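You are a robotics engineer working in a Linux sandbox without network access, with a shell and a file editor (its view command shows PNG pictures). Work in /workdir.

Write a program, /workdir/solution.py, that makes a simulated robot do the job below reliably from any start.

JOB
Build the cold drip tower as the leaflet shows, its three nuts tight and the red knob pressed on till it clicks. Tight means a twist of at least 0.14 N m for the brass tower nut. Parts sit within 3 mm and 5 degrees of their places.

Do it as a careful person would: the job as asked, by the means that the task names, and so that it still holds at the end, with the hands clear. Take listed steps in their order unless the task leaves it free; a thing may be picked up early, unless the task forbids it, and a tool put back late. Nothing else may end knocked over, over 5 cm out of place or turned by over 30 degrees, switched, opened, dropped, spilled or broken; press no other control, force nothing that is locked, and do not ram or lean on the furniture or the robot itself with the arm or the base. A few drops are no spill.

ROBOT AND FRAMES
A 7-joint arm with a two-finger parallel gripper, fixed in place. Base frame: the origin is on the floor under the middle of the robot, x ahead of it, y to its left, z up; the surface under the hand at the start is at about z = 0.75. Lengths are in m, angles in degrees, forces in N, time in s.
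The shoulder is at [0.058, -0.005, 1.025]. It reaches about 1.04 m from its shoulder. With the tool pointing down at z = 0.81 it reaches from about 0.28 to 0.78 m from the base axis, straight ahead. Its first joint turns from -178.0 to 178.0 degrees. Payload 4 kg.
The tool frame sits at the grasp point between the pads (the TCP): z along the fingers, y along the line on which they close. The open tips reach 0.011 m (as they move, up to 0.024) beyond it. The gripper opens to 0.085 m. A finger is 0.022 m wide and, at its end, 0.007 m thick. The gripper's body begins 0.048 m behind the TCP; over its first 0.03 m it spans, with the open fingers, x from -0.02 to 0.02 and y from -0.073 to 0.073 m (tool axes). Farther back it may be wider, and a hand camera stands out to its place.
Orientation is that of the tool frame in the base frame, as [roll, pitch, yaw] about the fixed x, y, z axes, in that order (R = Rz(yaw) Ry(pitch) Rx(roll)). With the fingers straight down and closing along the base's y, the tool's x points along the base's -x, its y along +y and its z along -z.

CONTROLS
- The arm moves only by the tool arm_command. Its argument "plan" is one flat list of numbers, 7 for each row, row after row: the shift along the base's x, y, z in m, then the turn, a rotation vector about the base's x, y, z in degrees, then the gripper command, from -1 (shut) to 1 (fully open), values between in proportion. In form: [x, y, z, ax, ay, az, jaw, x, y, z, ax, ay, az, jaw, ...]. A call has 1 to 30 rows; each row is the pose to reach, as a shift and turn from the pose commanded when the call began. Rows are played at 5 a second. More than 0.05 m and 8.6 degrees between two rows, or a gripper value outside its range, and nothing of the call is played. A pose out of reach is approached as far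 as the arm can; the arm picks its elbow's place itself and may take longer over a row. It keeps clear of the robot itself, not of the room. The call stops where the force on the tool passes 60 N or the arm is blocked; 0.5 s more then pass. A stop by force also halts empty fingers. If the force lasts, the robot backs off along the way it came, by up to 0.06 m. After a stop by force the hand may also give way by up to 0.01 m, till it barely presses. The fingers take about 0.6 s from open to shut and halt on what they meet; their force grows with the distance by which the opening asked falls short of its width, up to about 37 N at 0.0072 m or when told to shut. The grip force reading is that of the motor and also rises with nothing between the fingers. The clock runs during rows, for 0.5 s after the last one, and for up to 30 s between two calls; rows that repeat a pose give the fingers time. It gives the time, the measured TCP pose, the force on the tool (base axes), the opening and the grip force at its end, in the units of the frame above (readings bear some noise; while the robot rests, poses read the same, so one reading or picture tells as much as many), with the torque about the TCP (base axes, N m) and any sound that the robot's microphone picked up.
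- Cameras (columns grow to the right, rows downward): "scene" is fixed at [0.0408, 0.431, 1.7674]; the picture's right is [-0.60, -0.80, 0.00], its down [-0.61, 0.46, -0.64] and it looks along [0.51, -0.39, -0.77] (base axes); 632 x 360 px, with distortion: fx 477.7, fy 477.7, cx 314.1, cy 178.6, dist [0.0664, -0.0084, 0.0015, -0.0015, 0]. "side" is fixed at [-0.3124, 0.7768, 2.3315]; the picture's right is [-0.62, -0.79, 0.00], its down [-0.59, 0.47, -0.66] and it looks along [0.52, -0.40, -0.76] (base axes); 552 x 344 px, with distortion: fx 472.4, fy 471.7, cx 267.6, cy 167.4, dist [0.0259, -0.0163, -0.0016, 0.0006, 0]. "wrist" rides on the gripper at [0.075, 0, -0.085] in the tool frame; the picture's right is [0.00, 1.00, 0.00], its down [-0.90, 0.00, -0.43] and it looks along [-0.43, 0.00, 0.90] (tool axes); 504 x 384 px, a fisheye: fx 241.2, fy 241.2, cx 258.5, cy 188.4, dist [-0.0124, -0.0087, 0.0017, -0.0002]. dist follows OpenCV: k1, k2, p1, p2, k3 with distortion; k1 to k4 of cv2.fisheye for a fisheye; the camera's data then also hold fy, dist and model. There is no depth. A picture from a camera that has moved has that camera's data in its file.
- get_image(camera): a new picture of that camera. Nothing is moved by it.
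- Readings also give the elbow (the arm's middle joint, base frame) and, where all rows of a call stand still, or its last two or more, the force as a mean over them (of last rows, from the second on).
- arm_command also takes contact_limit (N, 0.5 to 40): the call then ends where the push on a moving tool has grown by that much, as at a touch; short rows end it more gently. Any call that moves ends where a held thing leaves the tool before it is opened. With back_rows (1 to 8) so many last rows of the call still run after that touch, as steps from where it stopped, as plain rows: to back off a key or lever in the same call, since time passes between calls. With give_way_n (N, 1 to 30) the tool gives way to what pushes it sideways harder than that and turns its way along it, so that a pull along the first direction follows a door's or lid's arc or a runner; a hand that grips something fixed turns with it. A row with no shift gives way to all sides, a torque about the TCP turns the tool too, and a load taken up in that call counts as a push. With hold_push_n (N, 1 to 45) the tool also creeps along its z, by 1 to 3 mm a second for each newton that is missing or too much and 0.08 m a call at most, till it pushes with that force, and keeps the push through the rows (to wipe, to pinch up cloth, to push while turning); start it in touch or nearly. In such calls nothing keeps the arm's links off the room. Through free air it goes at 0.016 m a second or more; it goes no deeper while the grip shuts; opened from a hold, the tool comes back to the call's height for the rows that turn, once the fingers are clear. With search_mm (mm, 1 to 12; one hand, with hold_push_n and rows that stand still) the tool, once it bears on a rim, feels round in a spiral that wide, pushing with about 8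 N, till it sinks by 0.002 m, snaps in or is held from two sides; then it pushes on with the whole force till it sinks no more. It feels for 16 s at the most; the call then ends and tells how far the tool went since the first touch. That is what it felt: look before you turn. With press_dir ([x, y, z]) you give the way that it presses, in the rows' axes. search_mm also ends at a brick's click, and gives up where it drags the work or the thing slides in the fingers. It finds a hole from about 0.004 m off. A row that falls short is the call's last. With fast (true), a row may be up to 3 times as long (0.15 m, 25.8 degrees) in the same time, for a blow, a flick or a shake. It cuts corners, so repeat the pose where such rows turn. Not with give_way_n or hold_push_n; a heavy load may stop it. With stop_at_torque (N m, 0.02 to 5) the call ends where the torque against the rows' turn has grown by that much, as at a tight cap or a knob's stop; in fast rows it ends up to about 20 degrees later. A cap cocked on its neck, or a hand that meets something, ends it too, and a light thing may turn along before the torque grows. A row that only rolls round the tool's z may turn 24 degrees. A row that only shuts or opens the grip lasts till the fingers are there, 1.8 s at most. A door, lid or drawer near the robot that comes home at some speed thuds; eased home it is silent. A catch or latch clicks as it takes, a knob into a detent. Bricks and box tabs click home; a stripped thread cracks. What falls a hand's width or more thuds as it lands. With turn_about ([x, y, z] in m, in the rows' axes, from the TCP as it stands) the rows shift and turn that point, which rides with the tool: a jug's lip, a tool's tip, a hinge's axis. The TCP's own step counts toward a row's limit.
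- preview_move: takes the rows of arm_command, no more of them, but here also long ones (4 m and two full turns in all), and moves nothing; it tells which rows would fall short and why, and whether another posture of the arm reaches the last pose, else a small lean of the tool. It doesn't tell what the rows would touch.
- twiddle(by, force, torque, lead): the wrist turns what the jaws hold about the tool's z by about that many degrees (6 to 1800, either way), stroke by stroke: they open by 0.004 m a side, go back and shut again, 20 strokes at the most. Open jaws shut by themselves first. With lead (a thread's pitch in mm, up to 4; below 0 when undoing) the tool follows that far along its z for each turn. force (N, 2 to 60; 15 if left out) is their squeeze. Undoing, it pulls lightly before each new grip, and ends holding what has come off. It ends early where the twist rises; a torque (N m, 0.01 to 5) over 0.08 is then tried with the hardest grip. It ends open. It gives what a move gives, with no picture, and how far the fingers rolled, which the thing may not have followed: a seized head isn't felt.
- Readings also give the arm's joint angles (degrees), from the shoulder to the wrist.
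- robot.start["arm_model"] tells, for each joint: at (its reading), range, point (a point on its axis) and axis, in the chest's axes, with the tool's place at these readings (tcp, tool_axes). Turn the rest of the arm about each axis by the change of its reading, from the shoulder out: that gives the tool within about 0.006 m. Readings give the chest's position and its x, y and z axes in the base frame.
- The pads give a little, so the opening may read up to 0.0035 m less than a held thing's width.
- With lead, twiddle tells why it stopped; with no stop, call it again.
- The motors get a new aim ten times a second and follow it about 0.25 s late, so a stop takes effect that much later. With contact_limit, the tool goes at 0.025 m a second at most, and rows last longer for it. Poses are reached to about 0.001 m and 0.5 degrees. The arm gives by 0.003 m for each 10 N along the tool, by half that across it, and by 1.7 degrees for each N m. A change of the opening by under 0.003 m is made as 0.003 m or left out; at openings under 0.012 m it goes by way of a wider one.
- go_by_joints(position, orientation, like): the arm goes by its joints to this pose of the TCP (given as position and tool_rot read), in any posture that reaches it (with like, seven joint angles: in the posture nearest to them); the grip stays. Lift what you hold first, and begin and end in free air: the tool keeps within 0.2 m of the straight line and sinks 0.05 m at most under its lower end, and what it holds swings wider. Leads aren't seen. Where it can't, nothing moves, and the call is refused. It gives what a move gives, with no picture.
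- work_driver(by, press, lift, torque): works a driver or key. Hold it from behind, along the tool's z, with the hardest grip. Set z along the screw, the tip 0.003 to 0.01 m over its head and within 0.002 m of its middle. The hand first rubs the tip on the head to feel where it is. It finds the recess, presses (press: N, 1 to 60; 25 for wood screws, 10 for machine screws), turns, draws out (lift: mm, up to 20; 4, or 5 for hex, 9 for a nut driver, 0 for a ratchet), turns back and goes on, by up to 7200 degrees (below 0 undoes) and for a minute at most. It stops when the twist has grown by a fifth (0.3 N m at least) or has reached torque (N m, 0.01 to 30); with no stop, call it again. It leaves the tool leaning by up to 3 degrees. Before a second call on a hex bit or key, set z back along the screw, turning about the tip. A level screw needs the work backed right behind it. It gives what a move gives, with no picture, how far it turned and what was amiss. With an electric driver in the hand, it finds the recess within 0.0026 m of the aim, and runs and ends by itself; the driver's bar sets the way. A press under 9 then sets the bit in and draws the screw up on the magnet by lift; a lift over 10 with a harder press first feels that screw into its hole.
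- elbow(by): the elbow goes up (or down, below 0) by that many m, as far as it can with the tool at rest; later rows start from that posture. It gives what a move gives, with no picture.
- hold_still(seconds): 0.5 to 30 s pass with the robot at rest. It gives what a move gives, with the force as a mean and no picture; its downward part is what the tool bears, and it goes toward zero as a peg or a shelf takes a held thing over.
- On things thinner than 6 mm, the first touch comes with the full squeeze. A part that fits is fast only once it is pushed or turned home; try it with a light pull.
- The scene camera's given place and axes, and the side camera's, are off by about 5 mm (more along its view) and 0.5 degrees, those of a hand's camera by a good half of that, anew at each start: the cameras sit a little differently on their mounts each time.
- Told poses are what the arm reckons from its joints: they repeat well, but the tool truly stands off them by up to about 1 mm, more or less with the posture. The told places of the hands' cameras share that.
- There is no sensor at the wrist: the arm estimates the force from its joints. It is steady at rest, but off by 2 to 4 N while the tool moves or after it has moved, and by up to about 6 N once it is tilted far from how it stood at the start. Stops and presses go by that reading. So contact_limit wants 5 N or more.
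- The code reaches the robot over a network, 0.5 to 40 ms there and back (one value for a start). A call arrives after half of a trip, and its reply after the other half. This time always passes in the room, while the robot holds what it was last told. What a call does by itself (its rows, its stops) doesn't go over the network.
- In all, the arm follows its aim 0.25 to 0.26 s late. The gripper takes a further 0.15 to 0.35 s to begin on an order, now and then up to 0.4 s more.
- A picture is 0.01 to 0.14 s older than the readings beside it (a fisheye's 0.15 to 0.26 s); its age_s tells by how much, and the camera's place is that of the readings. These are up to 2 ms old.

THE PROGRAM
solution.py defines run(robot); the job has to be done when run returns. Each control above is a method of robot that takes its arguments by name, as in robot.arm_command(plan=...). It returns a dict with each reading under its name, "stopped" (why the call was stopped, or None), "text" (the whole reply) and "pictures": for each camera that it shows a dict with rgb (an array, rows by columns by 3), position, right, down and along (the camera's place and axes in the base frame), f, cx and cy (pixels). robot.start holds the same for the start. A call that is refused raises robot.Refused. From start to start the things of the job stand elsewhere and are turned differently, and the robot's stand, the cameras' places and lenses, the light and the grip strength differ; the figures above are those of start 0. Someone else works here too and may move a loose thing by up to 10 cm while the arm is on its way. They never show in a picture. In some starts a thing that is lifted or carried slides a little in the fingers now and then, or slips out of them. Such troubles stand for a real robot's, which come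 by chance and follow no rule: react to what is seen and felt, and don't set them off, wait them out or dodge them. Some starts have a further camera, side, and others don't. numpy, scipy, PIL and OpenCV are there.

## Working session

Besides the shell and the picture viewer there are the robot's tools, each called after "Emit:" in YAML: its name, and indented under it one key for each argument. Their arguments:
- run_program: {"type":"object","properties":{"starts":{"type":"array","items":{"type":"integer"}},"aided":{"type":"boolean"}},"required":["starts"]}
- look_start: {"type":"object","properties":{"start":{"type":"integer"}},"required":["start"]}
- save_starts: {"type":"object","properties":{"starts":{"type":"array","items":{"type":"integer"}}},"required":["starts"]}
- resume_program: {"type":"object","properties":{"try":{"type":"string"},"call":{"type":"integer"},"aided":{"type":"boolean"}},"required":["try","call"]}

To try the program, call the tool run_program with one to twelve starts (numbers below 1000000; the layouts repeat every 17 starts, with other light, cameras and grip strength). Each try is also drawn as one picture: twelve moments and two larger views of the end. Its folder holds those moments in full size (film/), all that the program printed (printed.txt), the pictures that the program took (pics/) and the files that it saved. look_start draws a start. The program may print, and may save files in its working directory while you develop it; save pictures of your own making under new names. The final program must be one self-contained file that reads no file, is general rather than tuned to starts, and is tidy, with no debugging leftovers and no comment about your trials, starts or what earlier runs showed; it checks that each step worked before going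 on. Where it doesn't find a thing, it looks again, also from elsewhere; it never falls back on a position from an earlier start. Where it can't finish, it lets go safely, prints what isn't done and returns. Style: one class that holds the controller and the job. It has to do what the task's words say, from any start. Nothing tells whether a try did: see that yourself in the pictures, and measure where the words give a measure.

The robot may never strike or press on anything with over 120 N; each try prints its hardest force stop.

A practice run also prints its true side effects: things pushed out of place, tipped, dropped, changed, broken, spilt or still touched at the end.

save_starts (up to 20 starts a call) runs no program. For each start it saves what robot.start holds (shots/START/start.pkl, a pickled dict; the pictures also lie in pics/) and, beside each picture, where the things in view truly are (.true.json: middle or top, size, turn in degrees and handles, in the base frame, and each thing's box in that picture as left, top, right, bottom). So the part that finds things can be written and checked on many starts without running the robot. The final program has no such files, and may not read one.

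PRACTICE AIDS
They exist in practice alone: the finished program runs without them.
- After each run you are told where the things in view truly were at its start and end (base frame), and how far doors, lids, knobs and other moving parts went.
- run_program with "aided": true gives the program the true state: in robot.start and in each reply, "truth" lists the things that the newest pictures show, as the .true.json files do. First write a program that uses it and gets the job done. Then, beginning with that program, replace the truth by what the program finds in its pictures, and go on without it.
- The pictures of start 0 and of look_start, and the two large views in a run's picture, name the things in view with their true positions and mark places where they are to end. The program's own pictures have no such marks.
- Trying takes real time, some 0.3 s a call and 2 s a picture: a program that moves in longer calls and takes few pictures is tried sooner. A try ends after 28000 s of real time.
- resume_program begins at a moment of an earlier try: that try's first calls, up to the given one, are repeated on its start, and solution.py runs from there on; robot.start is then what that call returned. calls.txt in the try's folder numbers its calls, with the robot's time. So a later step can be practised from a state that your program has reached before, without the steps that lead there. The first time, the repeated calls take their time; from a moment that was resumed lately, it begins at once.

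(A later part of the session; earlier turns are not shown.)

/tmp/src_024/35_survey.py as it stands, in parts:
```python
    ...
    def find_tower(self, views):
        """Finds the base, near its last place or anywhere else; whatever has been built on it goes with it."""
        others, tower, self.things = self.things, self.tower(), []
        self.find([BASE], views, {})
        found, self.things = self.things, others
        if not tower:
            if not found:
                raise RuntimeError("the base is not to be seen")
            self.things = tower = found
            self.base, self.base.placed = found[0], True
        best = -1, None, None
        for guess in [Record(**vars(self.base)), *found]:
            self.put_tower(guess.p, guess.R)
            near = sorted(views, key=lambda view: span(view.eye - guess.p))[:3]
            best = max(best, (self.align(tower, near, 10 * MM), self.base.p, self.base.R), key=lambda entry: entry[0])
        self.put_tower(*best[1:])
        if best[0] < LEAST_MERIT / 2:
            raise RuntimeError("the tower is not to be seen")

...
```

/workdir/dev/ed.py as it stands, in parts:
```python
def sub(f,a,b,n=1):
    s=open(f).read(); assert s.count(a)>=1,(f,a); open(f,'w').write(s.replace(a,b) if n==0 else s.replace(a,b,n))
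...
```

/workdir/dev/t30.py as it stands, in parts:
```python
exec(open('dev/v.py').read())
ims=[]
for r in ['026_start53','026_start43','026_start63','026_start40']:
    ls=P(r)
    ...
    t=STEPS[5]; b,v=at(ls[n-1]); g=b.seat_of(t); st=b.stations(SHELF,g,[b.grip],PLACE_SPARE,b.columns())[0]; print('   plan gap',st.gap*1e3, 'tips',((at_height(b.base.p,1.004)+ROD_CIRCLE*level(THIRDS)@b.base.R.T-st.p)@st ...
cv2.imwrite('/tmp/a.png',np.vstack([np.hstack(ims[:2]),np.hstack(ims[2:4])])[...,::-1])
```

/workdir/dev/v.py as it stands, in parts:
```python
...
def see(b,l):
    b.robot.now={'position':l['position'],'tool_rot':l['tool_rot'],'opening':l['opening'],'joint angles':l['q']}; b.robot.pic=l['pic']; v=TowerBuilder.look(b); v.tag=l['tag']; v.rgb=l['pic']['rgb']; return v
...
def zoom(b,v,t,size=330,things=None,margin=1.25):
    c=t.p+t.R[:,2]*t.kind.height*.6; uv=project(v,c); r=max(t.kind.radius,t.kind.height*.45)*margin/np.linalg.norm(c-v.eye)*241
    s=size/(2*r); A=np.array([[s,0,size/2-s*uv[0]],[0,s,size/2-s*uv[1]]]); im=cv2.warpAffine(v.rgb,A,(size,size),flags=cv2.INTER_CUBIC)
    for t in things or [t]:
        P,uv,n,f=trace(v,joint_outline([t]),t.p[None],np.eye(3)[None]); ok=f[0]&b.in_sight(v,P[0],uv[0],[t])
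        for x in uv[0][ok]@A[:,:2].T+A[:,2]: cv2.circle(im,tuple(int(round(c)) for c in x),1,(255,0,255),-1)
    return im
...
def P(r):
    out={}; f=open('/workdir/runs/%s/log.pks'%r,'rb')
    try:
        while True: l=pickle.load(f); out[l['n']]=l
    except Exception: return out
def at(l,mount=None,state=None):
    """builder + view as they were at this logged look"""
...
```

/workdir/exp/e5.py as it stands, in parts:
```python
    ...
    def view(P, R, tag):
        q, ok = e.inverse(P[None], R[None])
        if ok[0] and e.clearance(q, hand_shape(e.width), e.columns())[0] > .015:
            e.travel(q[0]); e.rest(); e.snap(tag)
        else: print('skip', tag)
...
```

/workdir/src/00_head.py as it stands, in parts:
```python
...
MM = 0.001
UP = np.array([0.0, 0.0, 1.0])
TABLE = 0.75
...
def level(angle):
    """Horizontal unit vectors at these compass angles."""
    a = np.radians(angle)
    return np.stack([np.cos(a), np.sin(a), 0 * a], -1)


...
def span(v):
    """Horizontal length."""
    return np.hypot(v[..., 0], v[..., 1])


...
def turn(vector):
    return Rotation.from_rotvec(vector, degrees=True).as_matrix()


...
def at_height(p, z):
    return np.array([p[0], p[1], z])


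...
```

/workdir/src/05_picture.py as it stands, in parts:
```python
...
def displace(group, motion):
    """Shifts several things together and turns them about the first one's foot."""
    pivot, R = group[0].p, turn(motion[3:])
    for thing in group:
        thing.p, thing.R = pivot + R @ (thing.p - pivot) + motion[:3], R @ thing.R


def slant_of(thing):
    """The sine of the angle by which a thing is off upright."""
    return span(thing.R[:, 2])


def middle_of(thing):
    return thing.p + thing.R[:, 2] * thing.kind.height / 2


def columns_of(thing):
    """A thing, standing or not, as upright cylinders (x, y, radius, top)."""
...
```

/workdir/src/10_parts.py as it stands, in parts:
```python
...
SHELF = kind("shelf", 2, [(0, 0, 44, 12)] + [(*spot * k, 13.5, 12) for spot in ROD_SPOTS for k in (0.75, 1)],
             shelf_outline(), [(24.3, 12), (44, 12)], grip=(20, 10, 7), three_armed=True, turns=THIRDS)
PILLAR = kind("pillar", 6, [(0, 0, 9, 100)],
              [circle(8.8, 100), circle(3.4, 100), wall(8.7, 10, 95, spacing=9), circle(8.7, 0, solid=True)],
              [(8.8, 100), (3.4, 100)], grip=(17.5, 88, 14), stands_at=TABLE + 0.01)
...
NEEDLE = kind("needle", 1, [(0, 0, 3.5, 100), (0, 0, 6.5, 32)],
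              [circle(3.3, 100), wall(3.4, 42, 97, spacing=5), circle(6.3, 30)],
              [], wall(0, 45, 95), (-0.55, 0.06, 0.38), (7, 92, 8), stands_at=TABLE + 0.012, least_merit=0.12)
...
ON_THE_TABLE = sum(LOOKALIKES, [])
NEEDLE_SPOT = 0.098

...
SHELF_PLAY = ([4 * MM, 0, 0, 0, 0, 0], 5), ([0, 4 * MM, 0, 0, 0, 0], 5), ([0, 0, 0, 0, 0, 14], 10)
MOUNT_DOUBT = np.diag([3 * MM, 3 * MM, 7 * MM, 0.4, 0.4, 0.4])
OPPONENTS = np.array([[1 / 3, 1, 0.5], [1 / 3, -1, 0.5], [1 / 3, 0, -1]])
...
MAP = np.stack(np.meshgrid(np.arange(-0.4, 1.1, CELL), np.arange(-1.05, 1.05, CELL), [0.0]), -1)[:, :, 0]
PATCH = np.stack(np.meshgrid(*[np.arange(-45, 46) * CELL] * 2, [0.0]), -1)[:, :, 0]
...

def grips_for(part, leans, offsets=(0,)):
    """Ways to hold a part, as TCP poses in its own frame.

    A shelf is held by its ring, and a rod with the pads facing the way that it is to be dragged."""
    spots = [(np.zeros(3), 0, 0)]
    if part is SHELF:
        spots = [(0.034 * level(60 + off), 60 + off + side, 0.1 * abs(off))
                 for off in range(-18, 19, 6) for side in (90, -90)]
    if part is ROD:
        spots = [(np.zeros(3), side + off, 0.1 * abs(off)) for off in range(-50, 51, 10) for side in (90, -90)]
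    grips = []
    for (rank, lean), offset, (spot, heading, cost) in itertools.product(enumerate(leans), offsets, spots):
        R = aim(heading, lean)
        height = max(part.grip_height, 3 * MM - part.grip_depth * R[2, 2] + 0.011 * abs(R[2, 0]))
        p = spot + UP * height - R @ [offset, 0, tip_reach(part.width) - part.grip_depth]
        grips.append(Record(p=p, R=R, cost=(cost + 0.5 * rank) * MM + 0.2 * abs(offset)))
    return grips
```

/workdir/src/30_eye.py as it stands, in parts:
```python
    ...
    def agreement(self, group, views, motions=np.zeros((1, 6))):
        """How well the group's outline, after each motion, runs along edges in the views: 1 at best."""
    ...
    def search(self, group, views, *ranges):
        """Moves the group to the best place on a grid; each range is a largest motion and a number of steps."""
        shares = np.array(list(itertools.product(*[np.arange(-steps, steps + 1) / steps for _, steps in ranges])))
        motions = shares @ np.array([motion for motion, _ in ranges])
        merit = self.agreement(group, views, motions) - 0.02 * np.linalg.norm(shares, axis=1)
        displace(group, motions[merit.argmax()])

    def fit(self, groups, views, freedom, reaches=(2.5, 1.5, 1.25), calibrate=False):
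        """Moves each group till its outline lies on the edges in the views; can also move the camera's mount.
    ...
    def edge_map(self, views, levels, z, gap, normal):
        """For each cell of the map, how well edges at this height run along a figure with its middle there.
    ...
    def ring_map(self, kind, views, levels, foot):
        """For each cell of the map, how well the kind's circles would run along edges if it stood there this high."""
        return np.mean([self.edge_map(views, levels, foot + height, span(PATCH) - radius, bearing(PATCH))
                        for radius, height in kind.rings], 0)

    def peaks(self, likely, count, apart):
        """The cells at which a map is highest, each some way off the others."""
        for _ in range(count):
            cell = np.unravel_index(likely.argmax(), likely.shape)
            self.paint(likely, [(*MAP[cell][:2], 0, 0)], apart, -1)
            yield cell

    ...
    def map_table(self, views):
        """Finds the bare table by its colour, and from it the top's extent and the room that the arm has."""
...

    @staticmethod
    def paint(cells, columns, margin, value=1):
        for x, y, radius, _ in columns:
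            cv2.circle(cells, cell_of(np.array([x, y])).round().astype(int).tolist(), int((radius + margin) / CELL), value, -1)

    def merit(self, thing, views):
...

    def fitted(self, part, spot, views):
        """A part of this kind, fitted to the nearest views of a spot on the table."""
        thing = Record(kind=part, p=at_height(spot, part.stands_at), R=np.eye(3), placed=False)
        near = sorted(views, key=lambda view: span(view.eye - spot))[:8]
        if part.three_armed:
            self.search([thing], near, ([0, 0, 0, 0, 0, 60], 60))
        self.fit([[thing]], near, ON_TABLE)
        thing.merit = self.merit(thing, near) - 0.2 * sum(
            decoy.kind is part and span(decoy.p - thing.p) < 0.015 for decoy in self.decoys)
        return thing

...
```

```bash
cd /workdir && cat > src/36_fallen.py <<'EOF'

    def resting_guesses(self, part, views, levels, near):
        """Likely poses for a part that has fallen on the table, the rack or the base; a slender one may lie."""
        yaws = np.arange(0, 180, 5.0)
        for floor in FLOORS:
            for cell in self.peaks(self.ring_map(part, views, levels, floor) * near, 2, 0.02) if len(part.rings) else ():
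                thing = Record(kind=part, p=at_height(MAP[cell], floor), R=np.eye(3), placed=False)
                if part.three_armed:
                    self.search([thing], self.nearest(views, thing.p), ([0, 0, 0, 0, 0, 60], 30))
                yield thing
            if part in SLENDER:
                z, gaps = floor + part.width / 2, (stick_gap(part, yaw) for yaw in yaws)
                maps = np.dstack([self.edge_map(views, levels, z, gap, yaw + 90) for gap, yaw in zip(gaps, yaws)])
                for cell, end in itertools.product(self.peaks(maps.max(2) * near, 4, 0.025), (0, 180)):
                    R = lying(yaws[maps[cell].argmax()] + end)
                    yield Record(kind=part, p=at_height(MAP[cell], z) - R[:, 2] * part.height / 2, R=R, placed=False)

    def settle(self, thing, views, doubt):
        """Fits a thing that may rest at any height and slant, by ever finer trials of chance about its middle."""
        chance = np.random.default_rng(0)
        for scale in np.geomspace(doubt, 0.3, 6):
            motions = np.vstack([np.zeros(6), chance.normal(0, scale, (200, 6)) @ ANY_WAY])
            motions[:, :3] += np.outer(motions[:, :3] @ thing.R[:, 2], thing.R[:, 2]) * slant_of(thing)
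            motions[:, :3] -= np.cross(np.radians(motions[:, 3:]), middle_of(thing) - thing.p)
            displace([thing], motions[self.agreement([thing], views, motions).argmax()])
        self.fit([[thing]], views, ANY_WAY)
        thing.merit = self.agreement([thing], views)[0]
EOF
python3 - <<'EOF'
exec(open('dev/ed.py').read())
sub('src/10_parts.py','MOUNT_DOUBT =','ANY_WAY = np.diag([2 * MM, 2 * MM, 2 * MM, 2, 2, 2])\nFLOORS = TABLE + np.array([0, 9, 18]) * MM\nMOUNT_DOUBT =')
sub('src/10_parts.py','NEEDLE_SPOT =','SLENDER = [PILLAR, NEEDLE]\nNEEDLE_SPOT =')
sub('src/10_parts.py','def grips_for','''def lying(heading):
    """The axes of a part that lies with its top towards this heading."""
    return turn(UP * heading) @ turn([0, 90, 0])


def stick_gap(part, heading):
    """For each cell of PATCH, its gap to the flanks of a slender part that lies through its middle."""
    along, across = np.abs(PATCH @ level(heading)), np.abs(PATCH @ level(heading + 90))
    return np.hypot(across - 0.53 * part.width, np.maximum(along - 0.47 * part.height, 0))


def grips_for''')
E='src/30_eye.py'
sub(E,'near = sorted(views, key=lambda view: span(view.eye - spot))[:8]','near = self.nearest(views, spot)')
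sub(E,'    def fitted(self','''    @staticmethod
    def nearest(views, spot, count=8):
        return sorted(views, key=lambda view: span(view.eye - spot))[:count]

    def fitted(self''')
sub('src/35_survey.py','near = sorted(views, key=lambda view: span(view.eye - guess.p))[:3]','near = self.nearest(views, guess.p, 3)')
EOF
cat > dev/t32.py <<'EOF'
exec(open('dev/v.py').read())
def surveys(ls):
    out=[];cur=[]
    for n,l in ls.items():
        if l['tag']=='survey': cur.append(n)
        elif cur: out.append(cur); cur=[]
    return out
ims=[]
for r,k,first in (('026_start41',PILLAR,66),('026_start63',PILLAR,None),('026_start40',SHELF,54)):
    ls=P(r); S=surveys(ls); s=[x for x in S if x[0]==first][0] if first else S[2]
    print(r,s[0],s[-1]); b,_=at(ls[s[-1]+1]); views=[see(b,ls[n]) for n in s]; old=[see(b,ls[n]) for n in S[0]]
    tr=[t for n in s for t in ls[n]['truth'] if t['tilt']>2][0]; C=np.array(tr['centre'])
    b.things=[t for t in b.things if not(t.kind is SHELF and k is SHELF and span(t.p-C)<.05)]
    b.map_table(views); near=(span(MAP-C)<.35)*b.top
    b.paint(near,np.vstack([np.zeros((0,4))]+[columns_of(t) for t in b.things if t.kind is k]),0,0)
    t0=time.time(); G=list(b.resting_guesses(k,views,{},near)); t1=time.time()
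    for g in G: g.p0=middle_of(g); b.settle(g,b.nearest(views,g.p),3)
    print(len(G),t1-t0,time.time()-t1)
    for g in sorted(G,key=lambda g:-g.merit)[:9]: print('  %.2f old %.2f'%(g.merit,b.agreement([g],b.nearest(old,g.p))[0]),'err',(C-middle_of(g))*1e3,'moved',(middle_of(g)-g.p0)*1e3,'tilt %.0f'%np.degrees(np.arccos(g.R[2,2])))
    g=max(G,key=lambda g:g.merit); ims+=[zoom(b,v,g,330,margin=1.6) for v in b.nearest(views,g.p,4)]
cv2.imwrite('/tmp/a.png',np.vstack([np.hstack(ims[i:i+4]) for i in (0,4,8)])[...,::-1])
EOF
python3 dev/t32.py
```

```text
026_start41 66 79
30 7.925102472305298 6.152740240097046
  0.52 old -0.06 err [ 5.58 -5.57  0.68] moved [-14.58 -16.43  -9.43] tilt 86
  0.51 old -0.06 err [ 2.93 -3.9   3.92] moved [ -1.93   3.9  -12.67] tilt 82
  0.50 old -0.06 err [ 5.08 -5.84  4.88] moved [-4.08  3.84 -4.63] tilt 91
  0.50 old 0.00 err [ 5.36 -5.89  8.3 ] moved [ -4.36   5.89 -17.05] tilt 89
  0.50 old 0.02 err [ 5.64 -5.04  4.14] moved [-14.64 -16.96 -12.89] tilt 95
  0.49 old -0.02 err [ 4.44 -5.26  9.58] moved [-3.44  3.26 -9.33] tilt 90
  0.49 old -0.01 err [ 4.19 -4.73  9.72] moved [-11.19 -21.27  -0.47] tilt 89
  0.48 old 0.02 err [ 4.96 -5.1   9.62] moved [-1.96  1.1  -0.37] tilt 87
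  0.48 old -0.08 err [ 3.1  -4.56 11.59] moved [-10.1  -21.44  -2.34] tilt 87
026_start63 113 125
30 7.65140175819397 6.56519889831543
  0.54 old 0.23 err [   4.55 -161.01   18.34] moved [ 9.45 -4.99 -3.09] tilt 94
  0.49 old 0.27 err [   4.26 -160.79   20.47] moved [  7.74  -9.21 -14.22] tilt 87
  0.47 old 0.24 err [   4.52 -160.77   19.64] moved [ -8.52 -21.23  -4.39] tilt 88
  0.46 old 0.23 err [   5.09 -161.33   17.46] moved [  8.91  -8.67 -20.21] tilt 87
  0.41 old 0.20 err [   5.26 -163.6     9.66] moved [ 6.74 -6.4  -3.41] tilt 92
  0.38 old 0.20 err [   4.28 -163.01    5.32] moved [ 9.72 -6.99 -8.07] tilt 94
  0.36 old 0.01 err [ 5.83  0.21 -0.61] moved [-9.83 -2.21 -2.14] tilt 88
  0.33 old 0.04 err [ 4.   -3.81 -2.03] moved [-8.    1.81 -0.72] tilt 88
  0.33 old 0.29 err [ 43.85 213.16   8.9 ] moved [18.15  8.84 -2.65] tilt 83
026_start40 54 67
6 2.0137765407562256 2.5569052696228027
  0.91 old -0.04 err [11.48  8.1  -2.64] moved [-4.48 -0.1  13.64] tilt 12
  0.90 old -0.04 err [11.49  8.1  -2.69] moved [-0.49 -2.1  -4.31] tilt 12
  0.90 old -0.04 err [11.5   8.1  -2.71] moved [-2.5  -0.1   4.71] tilt 12
  0.33 old 0.06 err [101.98  85.9    7.61] moved [ 1.02 -1.9  -5.61] tilt 5
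  0.28 old 0.07 err [105.75  91.93  14.84] moved [-2.75 -7.93 -3.84] tilt 11
  0.25 old 0.05 err [111.18  84.36   3.74] moved [ -6.18   7.64 -10.74] tilt 23
```

View /tmp/a.png

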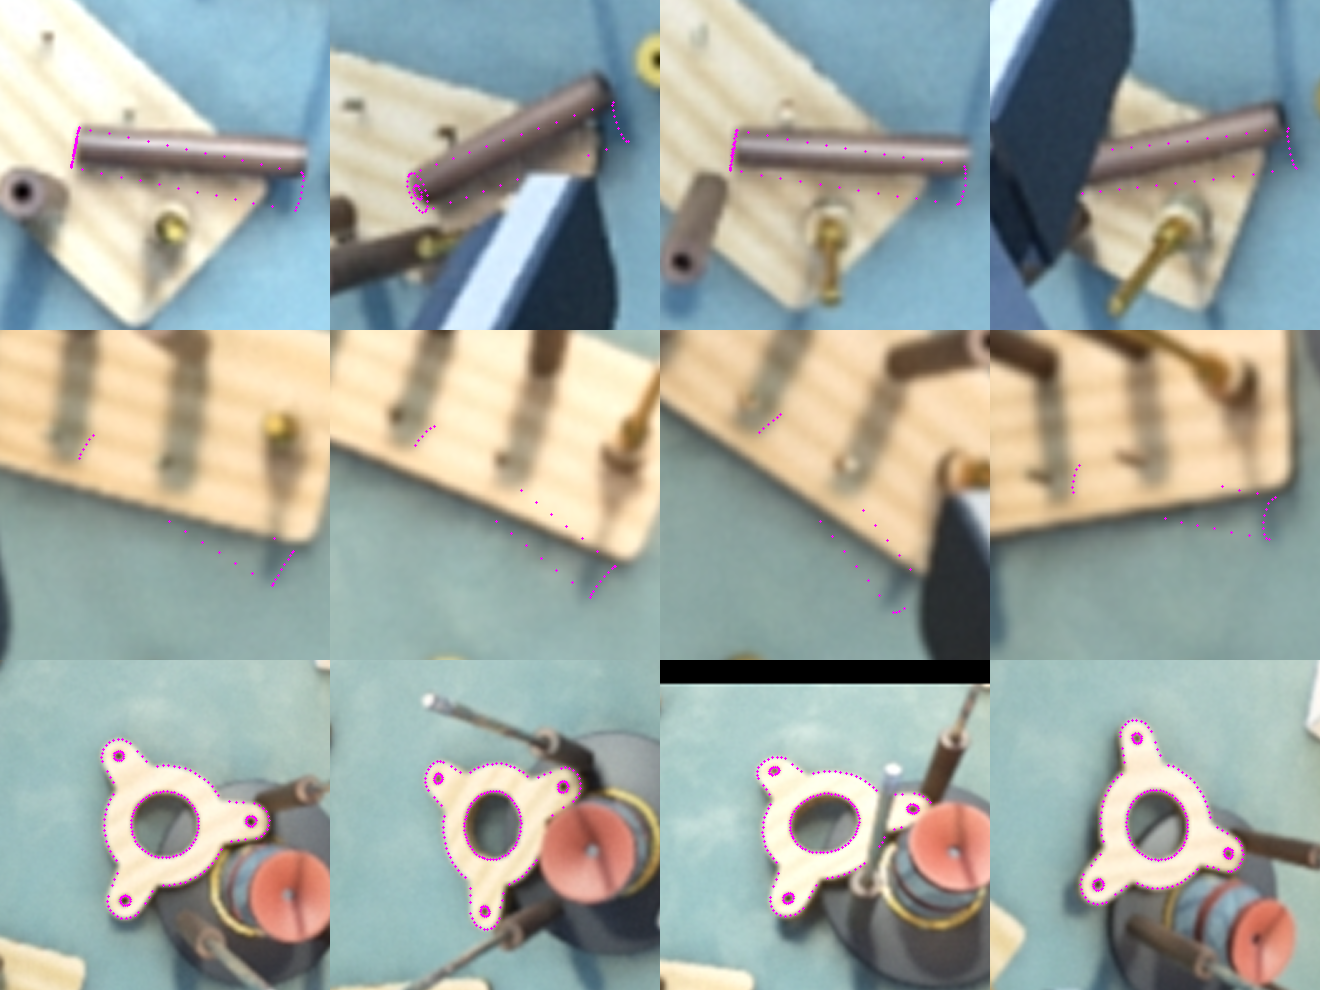

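```bash
cd /workdir && wc -l src/*.py && cat src/00_head.py src/05_picture.py src/10_parts.py
```

```text
  111 src/00_head.py
  112 src/05_picture.py
  153 src/10_parts.py
  246 src/20_arm.py
  248 src/30_eye.py
   91 src/35_survey.py
   27 src/36_fallen.py
  116 src/40_plan.py
  337 src/50_job.py
 1441 total
"""Builds the cold drip tower of the leaflet, guided by the wrist camera and by touch.

Lengths are in m and angles in degrees, except joint angles, which are in radians.
"""
import contextlib
import itertools
from types import SimpleNamespace as Record

import cv2
import numpy as np
from scipy.spatial.transform import Rotation

MM = 0.001
UP = np.array([0.0, 0.0, 1.0])
TABLE = 0.75
FULL_WIDTH = 0.085
HAND_LENGTH = 0.31


def unit(v):
    return v / (np.linalg.norm(v, axis=-1, keepdims=True) + 1e-12)


def level(angle):
    """Horizontal unit vectors at these compass angles."""
    a = np.radians(angle)
    return np.stack([np.cos(a), np.sin(a), 0 * a], -1)


def bearing(v):
    return np.degrees(np.arctan2(v[..., 1], v[..., 0]))


def span(v):
    """Horizontal length."""
    return np.hypot(v[..., 0], v[..., 1])


def wrap(angle, period=360.0):
    return (angle + period / 2) % period - period / 2


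def turn(vector):
    return Rotation.from_rotvec(vector, degrees=True).as_matrix()


def turn_between(R0, R1):
    return Rotation.from_matrix(R1 @ np.swapaxes(R0, -1, -2)).as_rotvec(degrees=True)


def squared(R, like):
    """The axes R, tipped a little so that their z runs like that of the others."""
    return turn(np.degrees(np.cross(R[:, 2], like[:, 2]))) @ R


def aim(heading, lean):
    """Tool axes with the camera on the heading's side and the fingers leaning that way."""
    heading, lean = np.broadcast_arrays(np.asarray(heading, float), np.radians(lean)[...])
    z = level(heading) * np.sin(lean)[..., None] - UP * np.cos(lean)[..., None]
    y = level(heading - 90)
    return np.stack([np.cross(y, z), y, z], -1)


def at_height(p, z):
    return np.array([p[0], p[1], z])


def balls(corner, opposite, radius):
    """Spheres (x, y, z, radius) that fill a box."""
    axes = []
    for low, high in np.sort([corner, opposite], 0).T:
        room = max(high - low - 2 * radius, 0)
        axes.append((low + high - room) / 2 + np.linspace(0, room, int(np.ceil(room / radius / 1.3)) + 1))
    return np.array([(*c, radius) for c in itertools.product(*axes)])


def link(start, end, half_depth, radius):
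    """Spheres that fill a finger link running between two (y, z) points of the tool frame."""
    count = int(np.ceil(np.linalg.norm(np.subtract(end, start)) / radius / 1.3)) + 1
    across = balls((-half_depth, 0, 0), (half_depth, 0, 0), radius)[:, 0]
    return np.array([(x, y, z, radius) for y, z in np.linspace(start, end, count) for x in across])


def tip_reach(width):
    """How far the fingertips stand beyond the TCP at this opening."""
    return np.sqrt(0.05715 ** 2 - (width / 2 - 0.0049) ** 2) - 0.032


def hand_shape(width):
    """The hand at this opening as spheres in the tool frame."""
    half, tip = width / 2 / MM, tip_reach(width) / MM
    knee = (half + 26, tip - 48)
    root = (np.interp(half, [0, 9.5, 31], [57, 60, 64]), np.interp(half, [0, 9.5, 31, 42.5], [-66, -72, -85, -92]))
    finger = np.vstack([
        balls((-11, half, tip - 38), (11, half + 7, tip), 3.5),
        link((half + 9, tip - 23), (half + 9, tip - 38), 11, 4.5),
        link((half + 8, tip - 46), knee, 13.5, 6.5),
        link(knee, root, 13.5, 6.5),
        link(root, (34, -92), 13.5, 7),
        link((half + 8, tip - 52), (13, -84), 19.5, 6)])
    body = np.vstack([
        balls((-20, -22, -49), (20, 22, -80), 8),
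        balls((-30, -42, -80), (30, 42, -106), 13),
        balls((-55, -16, -86), (-30, 16, -122), 7),
        balls((33, -45, -150), (72, 45, -172), 11),
        [(82, y, -101, 16) for y in (-4, 4)],
        [(x, y, z, 8) for x, z in np.linspace((37, -123), (72, -108), 5) for y in (-6, 6)],
        [(0, 0, z, 38.5) for z in range(-122, -240, -16)],
        [(0, 0, z, 48) for z in range(-250, -340, -22)]])
    return np.vstack([finger, finger * [1, -1, 1, 1], body]) * MM

def remounted(view, mount):
    """The same view from a camera that is shifted and turned by this much, in its own axes."""
    return Record(**{**vars(view), "eye": view.eye + view.R @ mount[:3], "R": view.R @ turn(mount[3:])})


def project(view, points):
    x, y, z = np.moveaxis((points - view.eye) @ view.R, -1, 0)
    off_axis = np.hypot(x, y) + 1e-12
    angle = np.minimum(np.arctan2(off_axis, z), 1.5)
    scale = angle * np.polyval([*view.dist[::-1], 1], angle ** 2) / off_axis
    return np.stack([x * scale, y * scale], -1) * view.f + view.centre


def lookup(image, pixels, method=cv2.INTER_LINEAR):
    """Values of an image at a two-dimensional array of pixel places; zero outside it."""
    return cv2.remap(image, pixels.astype(np.float32), None, method)


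def edge_field(image, clear):
    """Cosine and sine of twice the edge normal's angle, fading to zero where there is no edge."""
    dx, dy = cv2.Scharr(image, -1, 1, 0) / 32, cv2.Scharr(image, -1, 0, 1) / 32
    xx, yy, xy = (dx * dx).sum(2), (dy * dy).sum(2), (dx * dy).sum(2)
    grain = np.median((xx + yy)[clear]) if clear.any() else 0
    return np.dstack([xx - yy, 2 * xy]) * (clear / (xx + yy + 4 * grain + 3))[..., None].astype(np.float32)


def nearest_edges(view, pixels, normals, reach):
    """How far along its normal each pixel is from a marked edge, and whether there is one in reach."""
    steps = np.arange(-reach - 1.25, reach + 1.3, 0.25)
    profile = lookup(view.image, pixels[:, None] + steps[:, None] * normals[:, None], cv2.INTER_CUBIC)
    slope = np.linalg.norm(profile[:, 6:] - profile[:, :-6], axis=2)
    before, here, after, steps = slope[:, :-2], slope[:, 1:-1], slope[:, 2:], steps[4:-4]
    merit = np.where((here >= before) & (here > after), np.sqrt(here) * np.exp(-(steps / reach) ** 2), 0)
    best = np.arange(len(pixels)), merit.argmax(1)
    fraction = (before - after)[best] / np.minimum(before - 2 * here + after, -1e-6)[best] / 2
    return steps[best[1]] + 0.25 * fraction, np.where(merit[best] > 0, np.clip(here[best] / 12 - 0.4, 0, 1), 0)


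def trace(view, outline, p, R):
    """For a stack of poses: an outline's points, their pixels and normals, and which face the camera."""
    points, along, facing = (outline[:, i:i + 3] @ np.swapaxes(R, 1, 2) for i in (0, 3, 6))
    points, girth = points + p[:, None], outline[:, 9:]
    side = np.cross(along, view.eye - points)
    ratio = np.minimum(np.abs(girth) / np.linalg.norm(side, axis=2, keepdims=True), 1)
    points = points + np.abs(girth) * ratio * np.cross(unit(side), along) + girth * np.sqrt(1 - ratio ** 2) * unit(side)
    pixels = project(view, points)
    normals = unit(project(view, points + 0.1 * MM * along) - pixels)[..., ::-1] * [1, -1]
    return points, pixels, normals, ((facing * unit(view.eye - points)).sum(2) > -0.02) & (ratio[..., 0] < 0.6)


def circle(radius, z, centre=(0, 0), angles=None, solid=False):
    """Outline rows (point, tangent, facing, girth) of a level circle; sizes in mm.

    A circle low on a solid part shows only on the side that faces the camera."""
    if angles is None:
        angles = np.linspace(0, 360, int(np.clip(2.4 * radius, 14, 60)), endpoint=False)
    out = level(np.asarray(angles, float))
    return np.hstack([(radius * out + (*centre, z)) * MM, np.cross(UP, out), out * solid, 0 * out[:, :1]])


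def wall(radius, low, high, centre=(0, 0), spacing=6):
    """Outline rows of the two flanks of an upright cylinder; sizes in mm."""
    heights = np.linspace(low, high, int((high - low) / spacing) + 2)
    return np.array([(*centre, z, *UP / MM, 0, 0, 0, girth) for z in heights for girth in (-radius, radius)]) * MM


def turned(outline, R):
    return np.hstack([outline[:, i:i + 3] @ R.T for i in (0, 3, 6)] + [outline[:, 9:]])


def joint_outline(group):
    """The outline of several things together, about the first one's foot."""
    return np.vstack([turned(thing.kind.outline, thing.R) + [*thing.p - group[0].p, *[0] * 7] for thing in group])


def displace(group, motion):
    """Shifts several things together and turns them about the first one's foot."""
    pivot, R = group[0].p, turn(motion[3:])
    for thing in group:
        thing.p, thing.R = pivot + R @ (thing.p - pivot) + motion[:3], R @ thing.R


def slant_of(thing):
    """The sine of the angle by which a thing is off upright."""
    return span(thing.R[:, 2])


def middle_of(thing):
    return thing.p + thing.R[:, 2] * thing.kind.height / 2


def columns_of(thing):
    """A thing, standing or not, as upright cylinders (x, y, radius, top)."""
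    (x, y, radius, top), slant, columns = thing.kind.solids.T, slant_of(thing), []
    for share in np.linspace(1, 0, 1 + int(slant * thing.kind.height / 0.008)):
        spots = thing.p + np.c_[x, y, top * share] @ thing.R.T
        columns.append(np.c_[spots[:, :2], radius, spots[:, 2] + radius * slant])
    return np.vstack(columns)


def spheres_of(kind):
    """A part as spheres about its foot."""
    found = []
    for x, y, radius, top in kind.solids:
        size = min(radius, 0.006)
        for z in np.linspace(size, max(top - size, size), int(top / size / 1.6) + 1):
            for ring in np.arange(radius - size, -MM, -1.6 * size):
                angles = np.linspace(0, 360, int(5 * ring / size) + 2)[1:]
                found += [(*centre, size) for centre in (x, y, z) + ring * level(angles)]
    return np.array(found)


ROD_CIRCLE = 0.062
LEAST_MERIT, CLOSE_MERIT = 0.25, 0.35
THIRDS = np.array([0.0, 120.0, 240.0])
ROD_SPOTS = ROD_CIRCLE / MM * level(THIRDS)[:, :2]


def kind(name, count, solids, outline, rings=(), face=None, tint=None, grip=(0, 0, 0), **more):
    """A kind of part; sizes in mm, from the middle of its foot.

    solids: upright cylinders (x, y, radius, top) that contain it. outline: the edges that it shows.
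    rings: the circles (radius, height) by which it is first found. face: points that show its tint.
    grip: the width between the pads, their height, and how far the fingertips reach past that."""
    solids = np.array(solids, float) * MM
    width, grip_height, grip_depth = np.array(grip) * MM
    return Record(**{
        "name": name, "count": count, "solids": solids, "outline": np.vstack(outline), "rings": np.array(rings) * MM,
        "face": face, "tint": tint, "width": width, "grip_height": grip_height, "grip_depth": grip_depth,
        "height": solids[:, 3].max(), "radius": (span(solids) + solids[:, 2]).max(), "stands_at": TABLE,
        "glass": False, "three_armed": False, "turns": np.arange(0, 360, 5.0),
        "tint_spread": (0.28, 0.12, 0.14), "least_merit": LEAST_MERIT, **more})


def shelf_outline():
    arm = np.vstack([
        circle(44, 12, angles=np.arange(26, 95, 5.2)), circle(3.7, 12, (62, 0)),
        circle(13, 12, (62, 0), np.arange(-75, 76, 15)),
        [np.r_[np.array([x, side * (19.2 - x / 10), 12]) * MM, unit(np.array([10, -side, 0])), 0, 0, 0, 0]
         for x in (47, 52, 57) for side in (-1, 1)]])
    return [circle(24.3, 12)] + [turned(arm, turn(UP * angle)) for angle in THIRDS]


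BASE = kind("base", 1, [(0, 0, 80, 16), (0, 0, 38, 22)] + [(*spot, 3, 254) for spot in ROD_SPOTS],
            [circle(79.4, 15), circle(33.1, 20.7), circle(38.1, 20.7)]
            + [row for spot in ROD_SPOTS for row in (wall(2.75, 30, 251, spot, 9), circle(2.35, 254, spot))],
            [(79.4, 15), (33.1, 20), (38.1, 20)], three_armed=True)
SHELF = kind("shelf", 2, [(0, 0, 44, 12)] + [(*spot * k, 13.5, 12) for spot in ROD_SPOTS for k in (0.75, 1)],
             shelf_outline(), [(24.3, 12), (44, 12)], grip=(20, 10, 7), three_armed=True, turns=THIRDS)
PILLAR = kind("pillar", 6, [(0, 0, 9, 100)],
              [circle(8.8, 100), circle(3.4, 100), wall(8.7, 10, 95, spacing=9), circle(8.7, 0, solid=True)],
              [(8.8, 100), (3.4, 100)], grip=(17.5, 88, 14), stands_at=TABLE + 0.01)
CARAFE = kind("carafe", 1, [(0, 0, 31.7, 62), (0, 0, 26, 70)],
              [circle(25.9, 70), circle(23.2, 70), circle(31.9, 51), circle(31.9, 38)],
              [(25.9, 70), (31.9, 51), (31.9, 38)], circle(31.5, 44), (-0.33, 0.13, 0.03), (63, 50, 14), glass=True)
FUNNEL = kind("funnel", 1, [(0, 0, 28, 17)], [circle(28.1, 17)],
              [(28.1, 17)], circle(20, 15), (-0.16, 0.7, 0.47), (56, 14.7, 6))
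DISH = kind("dish", 1, [(0, 0, 30.5, 14.5)], [circle(30.5, 14.5)],
            [(30.5, 14.5)], circle(14, 6), (0.5, 0.14, 0.04), (60, 11, 7))
LID = kind("lid", 1, [(0, 0, 31, 16)], [circle(31.1, 16), circle(3.9, 16)],
           [(31.1, 16), (3.9, 16)], circle(18, 16), (-0.1, 0.31, 0.24), (63, 13, 5))
AMBER = kind("amber glass", 1, [(0, 0, 28, 62)], [circle(28, 62), circle(25.2, 62), circle(28, 14), wall(28, 20, 56)],
             [(28, 62), (28, 14)], circle(15, 30), (-0.28, 0.29, 0.4), (55, 50, 12), glass=True)
BLUE = kind("blue glass", 1, [(0, 0, 31.9, 78)],
            [circle(31.9, 78), circle(29, 78), circle(31.6, 14), wall(31.6, 20, 72), circle(7.9, 19.6)],
            [(31.6, 78), (31.6, 14)], circle(18, 40), (-0.13, -0.17, -0.3), (63.5, 64, 12),
            glass=True, least_merit=0.12)
FILTER = kind("filter", 1, [(0, 0, 19.5, 4), (0, 0, 5.6, 54)],
              [circle(19.4, 4), circle(5.4, 54, angles=np.arange(0, 360, 12)), wall(1.8, 14, 42, spacing=4)],
              [(19.4, 4), (5.4, 54)], circle(12, 4), (0.08, 0.08, -0.05), (11.5, 50, 7))
NUT = kind("nut", 3, [(0, 0, 10.5, 14.8)], [circle(10.5, 14.8), circle(3.2, 14.8), wall(10.5, 6, 12)],
           [(10.5, 12)], circle(6.8, 14.8), (0, 0.2, 0.42), (21, 11.5, 8), tint_spread=(0.28, 0.12, 0.3))
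KNOB = kind("knob", 1, [(0, 0, 9.6, 14)], [circle(9.3, 14), circle(9.6, 0.5, solid=True), wall(9.6, 3, 10)],
            [(9.4, 12)], circle(4.5, 14), (-0.12, 0.62, 0.39), (19.3, 11.5, 8))
NEEDLE = kind("needle", 1, [(0, 0, 3.5, 100), (0, 0, 6.5, 32)],
              [circle(3.3, 100), wall(3.4, 42, 97, spacing=5), circle(6.3, 30)],
              [], wall(0, 45, 95), (-0.55, 0.06, 0.38), (7, 92, 8), stands_at=TABLE + 0.012, least_merit=0.12)
RACK = kind("rack", 1, [(x, y, 27, 10) for x in range(-50, 101, 25) for y in (-25, 25)]
            + [(x, y, 5, 35) for x in (-50, 0, 50) for y in (-26, 26)] + [(98, 0, 12, 28)], [circle(11, 26, (98, 0))])
ROD = kind("rod", 3, [(0, 0, 3, 254)], [wall(2.75, 30, 251)], grip=(6, 50, 16), turns=np.zeros(1))
LOOKALIKES = [[SHELF], [CARAFE, FUNNEL, DISH, LID, AMBER, BLUE], [FILTER, NUT, KNOB]]
ON_THE_TABLE = sum(LOOKALIKES, [])
SLENDER = [PILLAR, NEEDLE]
NEEDLE_SPOT = 0.098


def step(part, on, seat, entry, leans, rod=None, offsets=(0,)):
    """A step of the leaflet: the part, what centres it, the height of its foot when home and when it first
    meets the tower, the hand's leans that suit it, and which rod it goes on, counted from the farthest."""
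    return Record(kind=part, on=on, seat=TABLE + seat * MM, entry=TABLE + entry * MM, leans=leans, rod=rod,
                  offsets=np.array(offsets) * MM)


STEPS = [
    step(CARAFE, BASE, 16, 23, (-5, 0, -10, 5), offsets=(0, 4, -4)),
    step(FUNNEL, CARAFE, 79, 86, (-5, 0, -10, 5), offsets=(0, 4, -4)),
    *[step(PILLAR, BASE, 16, 254, (58, 64, 52, 70), rod) for rod in range(3)],
    step(SHELF, BASE, 116, 254, (0, 5, -5, 10, -10)),
    step(AMBER, SHELF, 114, 128, (0, 5, -5, 10), offsets=(0, 4, -4)),
    step(FILTER, AMBER, 118, 176, (0, 4, -4)),
    step(DISH, AMBER, 173, 176, (0, 8, 15)),
    *[step(PILLAR, BASE, 128, 254, (25, 35, 45), rod) for rod in range(3)],
    step(SHELF, BASE, 228, 254, (15, 10, 20, 25)),
    *[step(NUT, BASE, 245.5, 254, (0,), rod) for rod in range(3)],
    step(BLUE, SHELF, 220, 240, (10, 0, 20, 30)),
    step(NEEDLE, BLUE, 224, 240, (0, 8, 15, 25)),
    step(LID, BLUE, 292.3, 298, (10, 0, 20)),
    step(KNOB, NEEDLE, 314.4, 324, (0, 8, 15))]

ON_TABLE = np.diag([3 * MM, 3 * MM, 0, 0, 0, 3])[[0, 1, 5]]
SHELF_PLAY = ([4 * MM, 0, 0, 0, 0, 0], 5), ([0, 4 * MM, 0, 0, 0, 0], 5), ([0, 0, 0, 0, 0, 14], 10)
ANY_WAY = np.diag([2 * MM, 2 * MM, 2 * MM, 2, 2, 2])
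FLOORS = TABLE + np.array([0, 9, 18]) * MM
MOUNT_DOUBT = np.diag([3 * MM, 3 * MM, 7 * MM, 0.4, 0.4, 0.4])
OPPONENTS = np.array([[1 / 3, 1, 0.5], [1 / 3, -1, 0.5], [1 / 3, 0, -1]])
ARM_ROOM = 0.56
FARTHEST_ROD, BASE_DISTANCE = 0.645, 0.56
NUT_HOME, NUT_TORQUE, NUT_PITCH, NUT_LEAST_TURN = TABLE + 0.24, 0.2, 1.0, 1400
KNOB_HOME = TABLE + 0.3096
LEAST_AGILITY = 0.035
ROUTE_HEIGHTS = [(0, 0), (0.95, 0), (0, 0.95), (0.95, 0.95), (1.12, 0), (0, 1.12), (1.12, 0.95), (0.95, 1.12),
                 (1.12, 1.12), (1.2, 1.2), (1.27, 1.27)]
LEAST_GAP = 2 * MM
HOPS = np.vstack([1.5 * level(np.arange(0, 720, 120) + [0, 0, 0, 60, 60, 60]), 3 * level(np.arange(12) * 150.0)]) * MM
SIGHT_LINE = np.array([(75 * k, 0, -85 * k, 7) for k in np.linspace(0.25, 1, 10)]) * MM
PICK_SPARE, PLACE_SPARE, ROD_SPARE = 16 * MM, 8 * MM, 25 * MM
CELL = 2 * MM
MAP = np.stack(np.meshgrid(np.arange(-0.4, 1.1, CELL), np.arange(-1.05, 1.05, CELL), [0.0]), -1)[:, :, 0]
PATCH = np.stack(np.meshgrid(*[np.arange(-45, 46) * CELL] * 2, [0.0]), -1)[:, :, 0]


def cell_of(points):
    return (points[..., :2] - MAP[0, 0, :2]) / CELL


def lying(heading):
    """The axes of a part that lies with its top towards this heading."""
    return turn(UP * heading) @ turn([0, 90, 0])


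def stick_gap(part, heading):
    """For each cell of PATCH, its gap to the flanks of a slender part that lies through its middle."""
    along, across = np.abs(PATCH @ level(heading)), np.abs(PATCH @ level(heading + 90))
    return np.hypot(across - 0.53 * part.width, np.maximum(along - 0.47 * part.height, 0))


def grips_for(part, leans, offsets=(0,)):
    """Ways to hold a part, as TCP poses in its own frame.

    A shelf is held by its ring, and a rod with the pads facing the way that it is to be dragged."""
    spots = [(np.zeros(3), 0, 0)]
    if part is SHELF:
        spots = [(0.034 * level(60 + off), 60 + off + side, 0.1 * abs(off))
                 for off in range(-18, 19, 6) for side in (90, -90)]
    if part is ROD:
        spots = [(np.zeros(3), side + off, 0.1 * abs(off)) for off in range(-50, 51, 10) for side in (90, -90)]
    grips = []
    for (rank, lean), offset, (spot, heading, cost) in itertools.product(enumerate(leans), offsets, spots):
        R = aim(heading, lean)
        height = max(part.grip_height, 3 * MM - part.grip_depth * R[2, 2] + 0.011 * abs(R[2, 0]))
        p = spot + UP * height - R @ [offset, 0, tip_reach(part.width) - part.grip_depth]
        grips.append(Record(p=p, R=R, cost=(cost + 0.5 * rank) * MM + 0.2 * abs(offset)))
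    return grips
```

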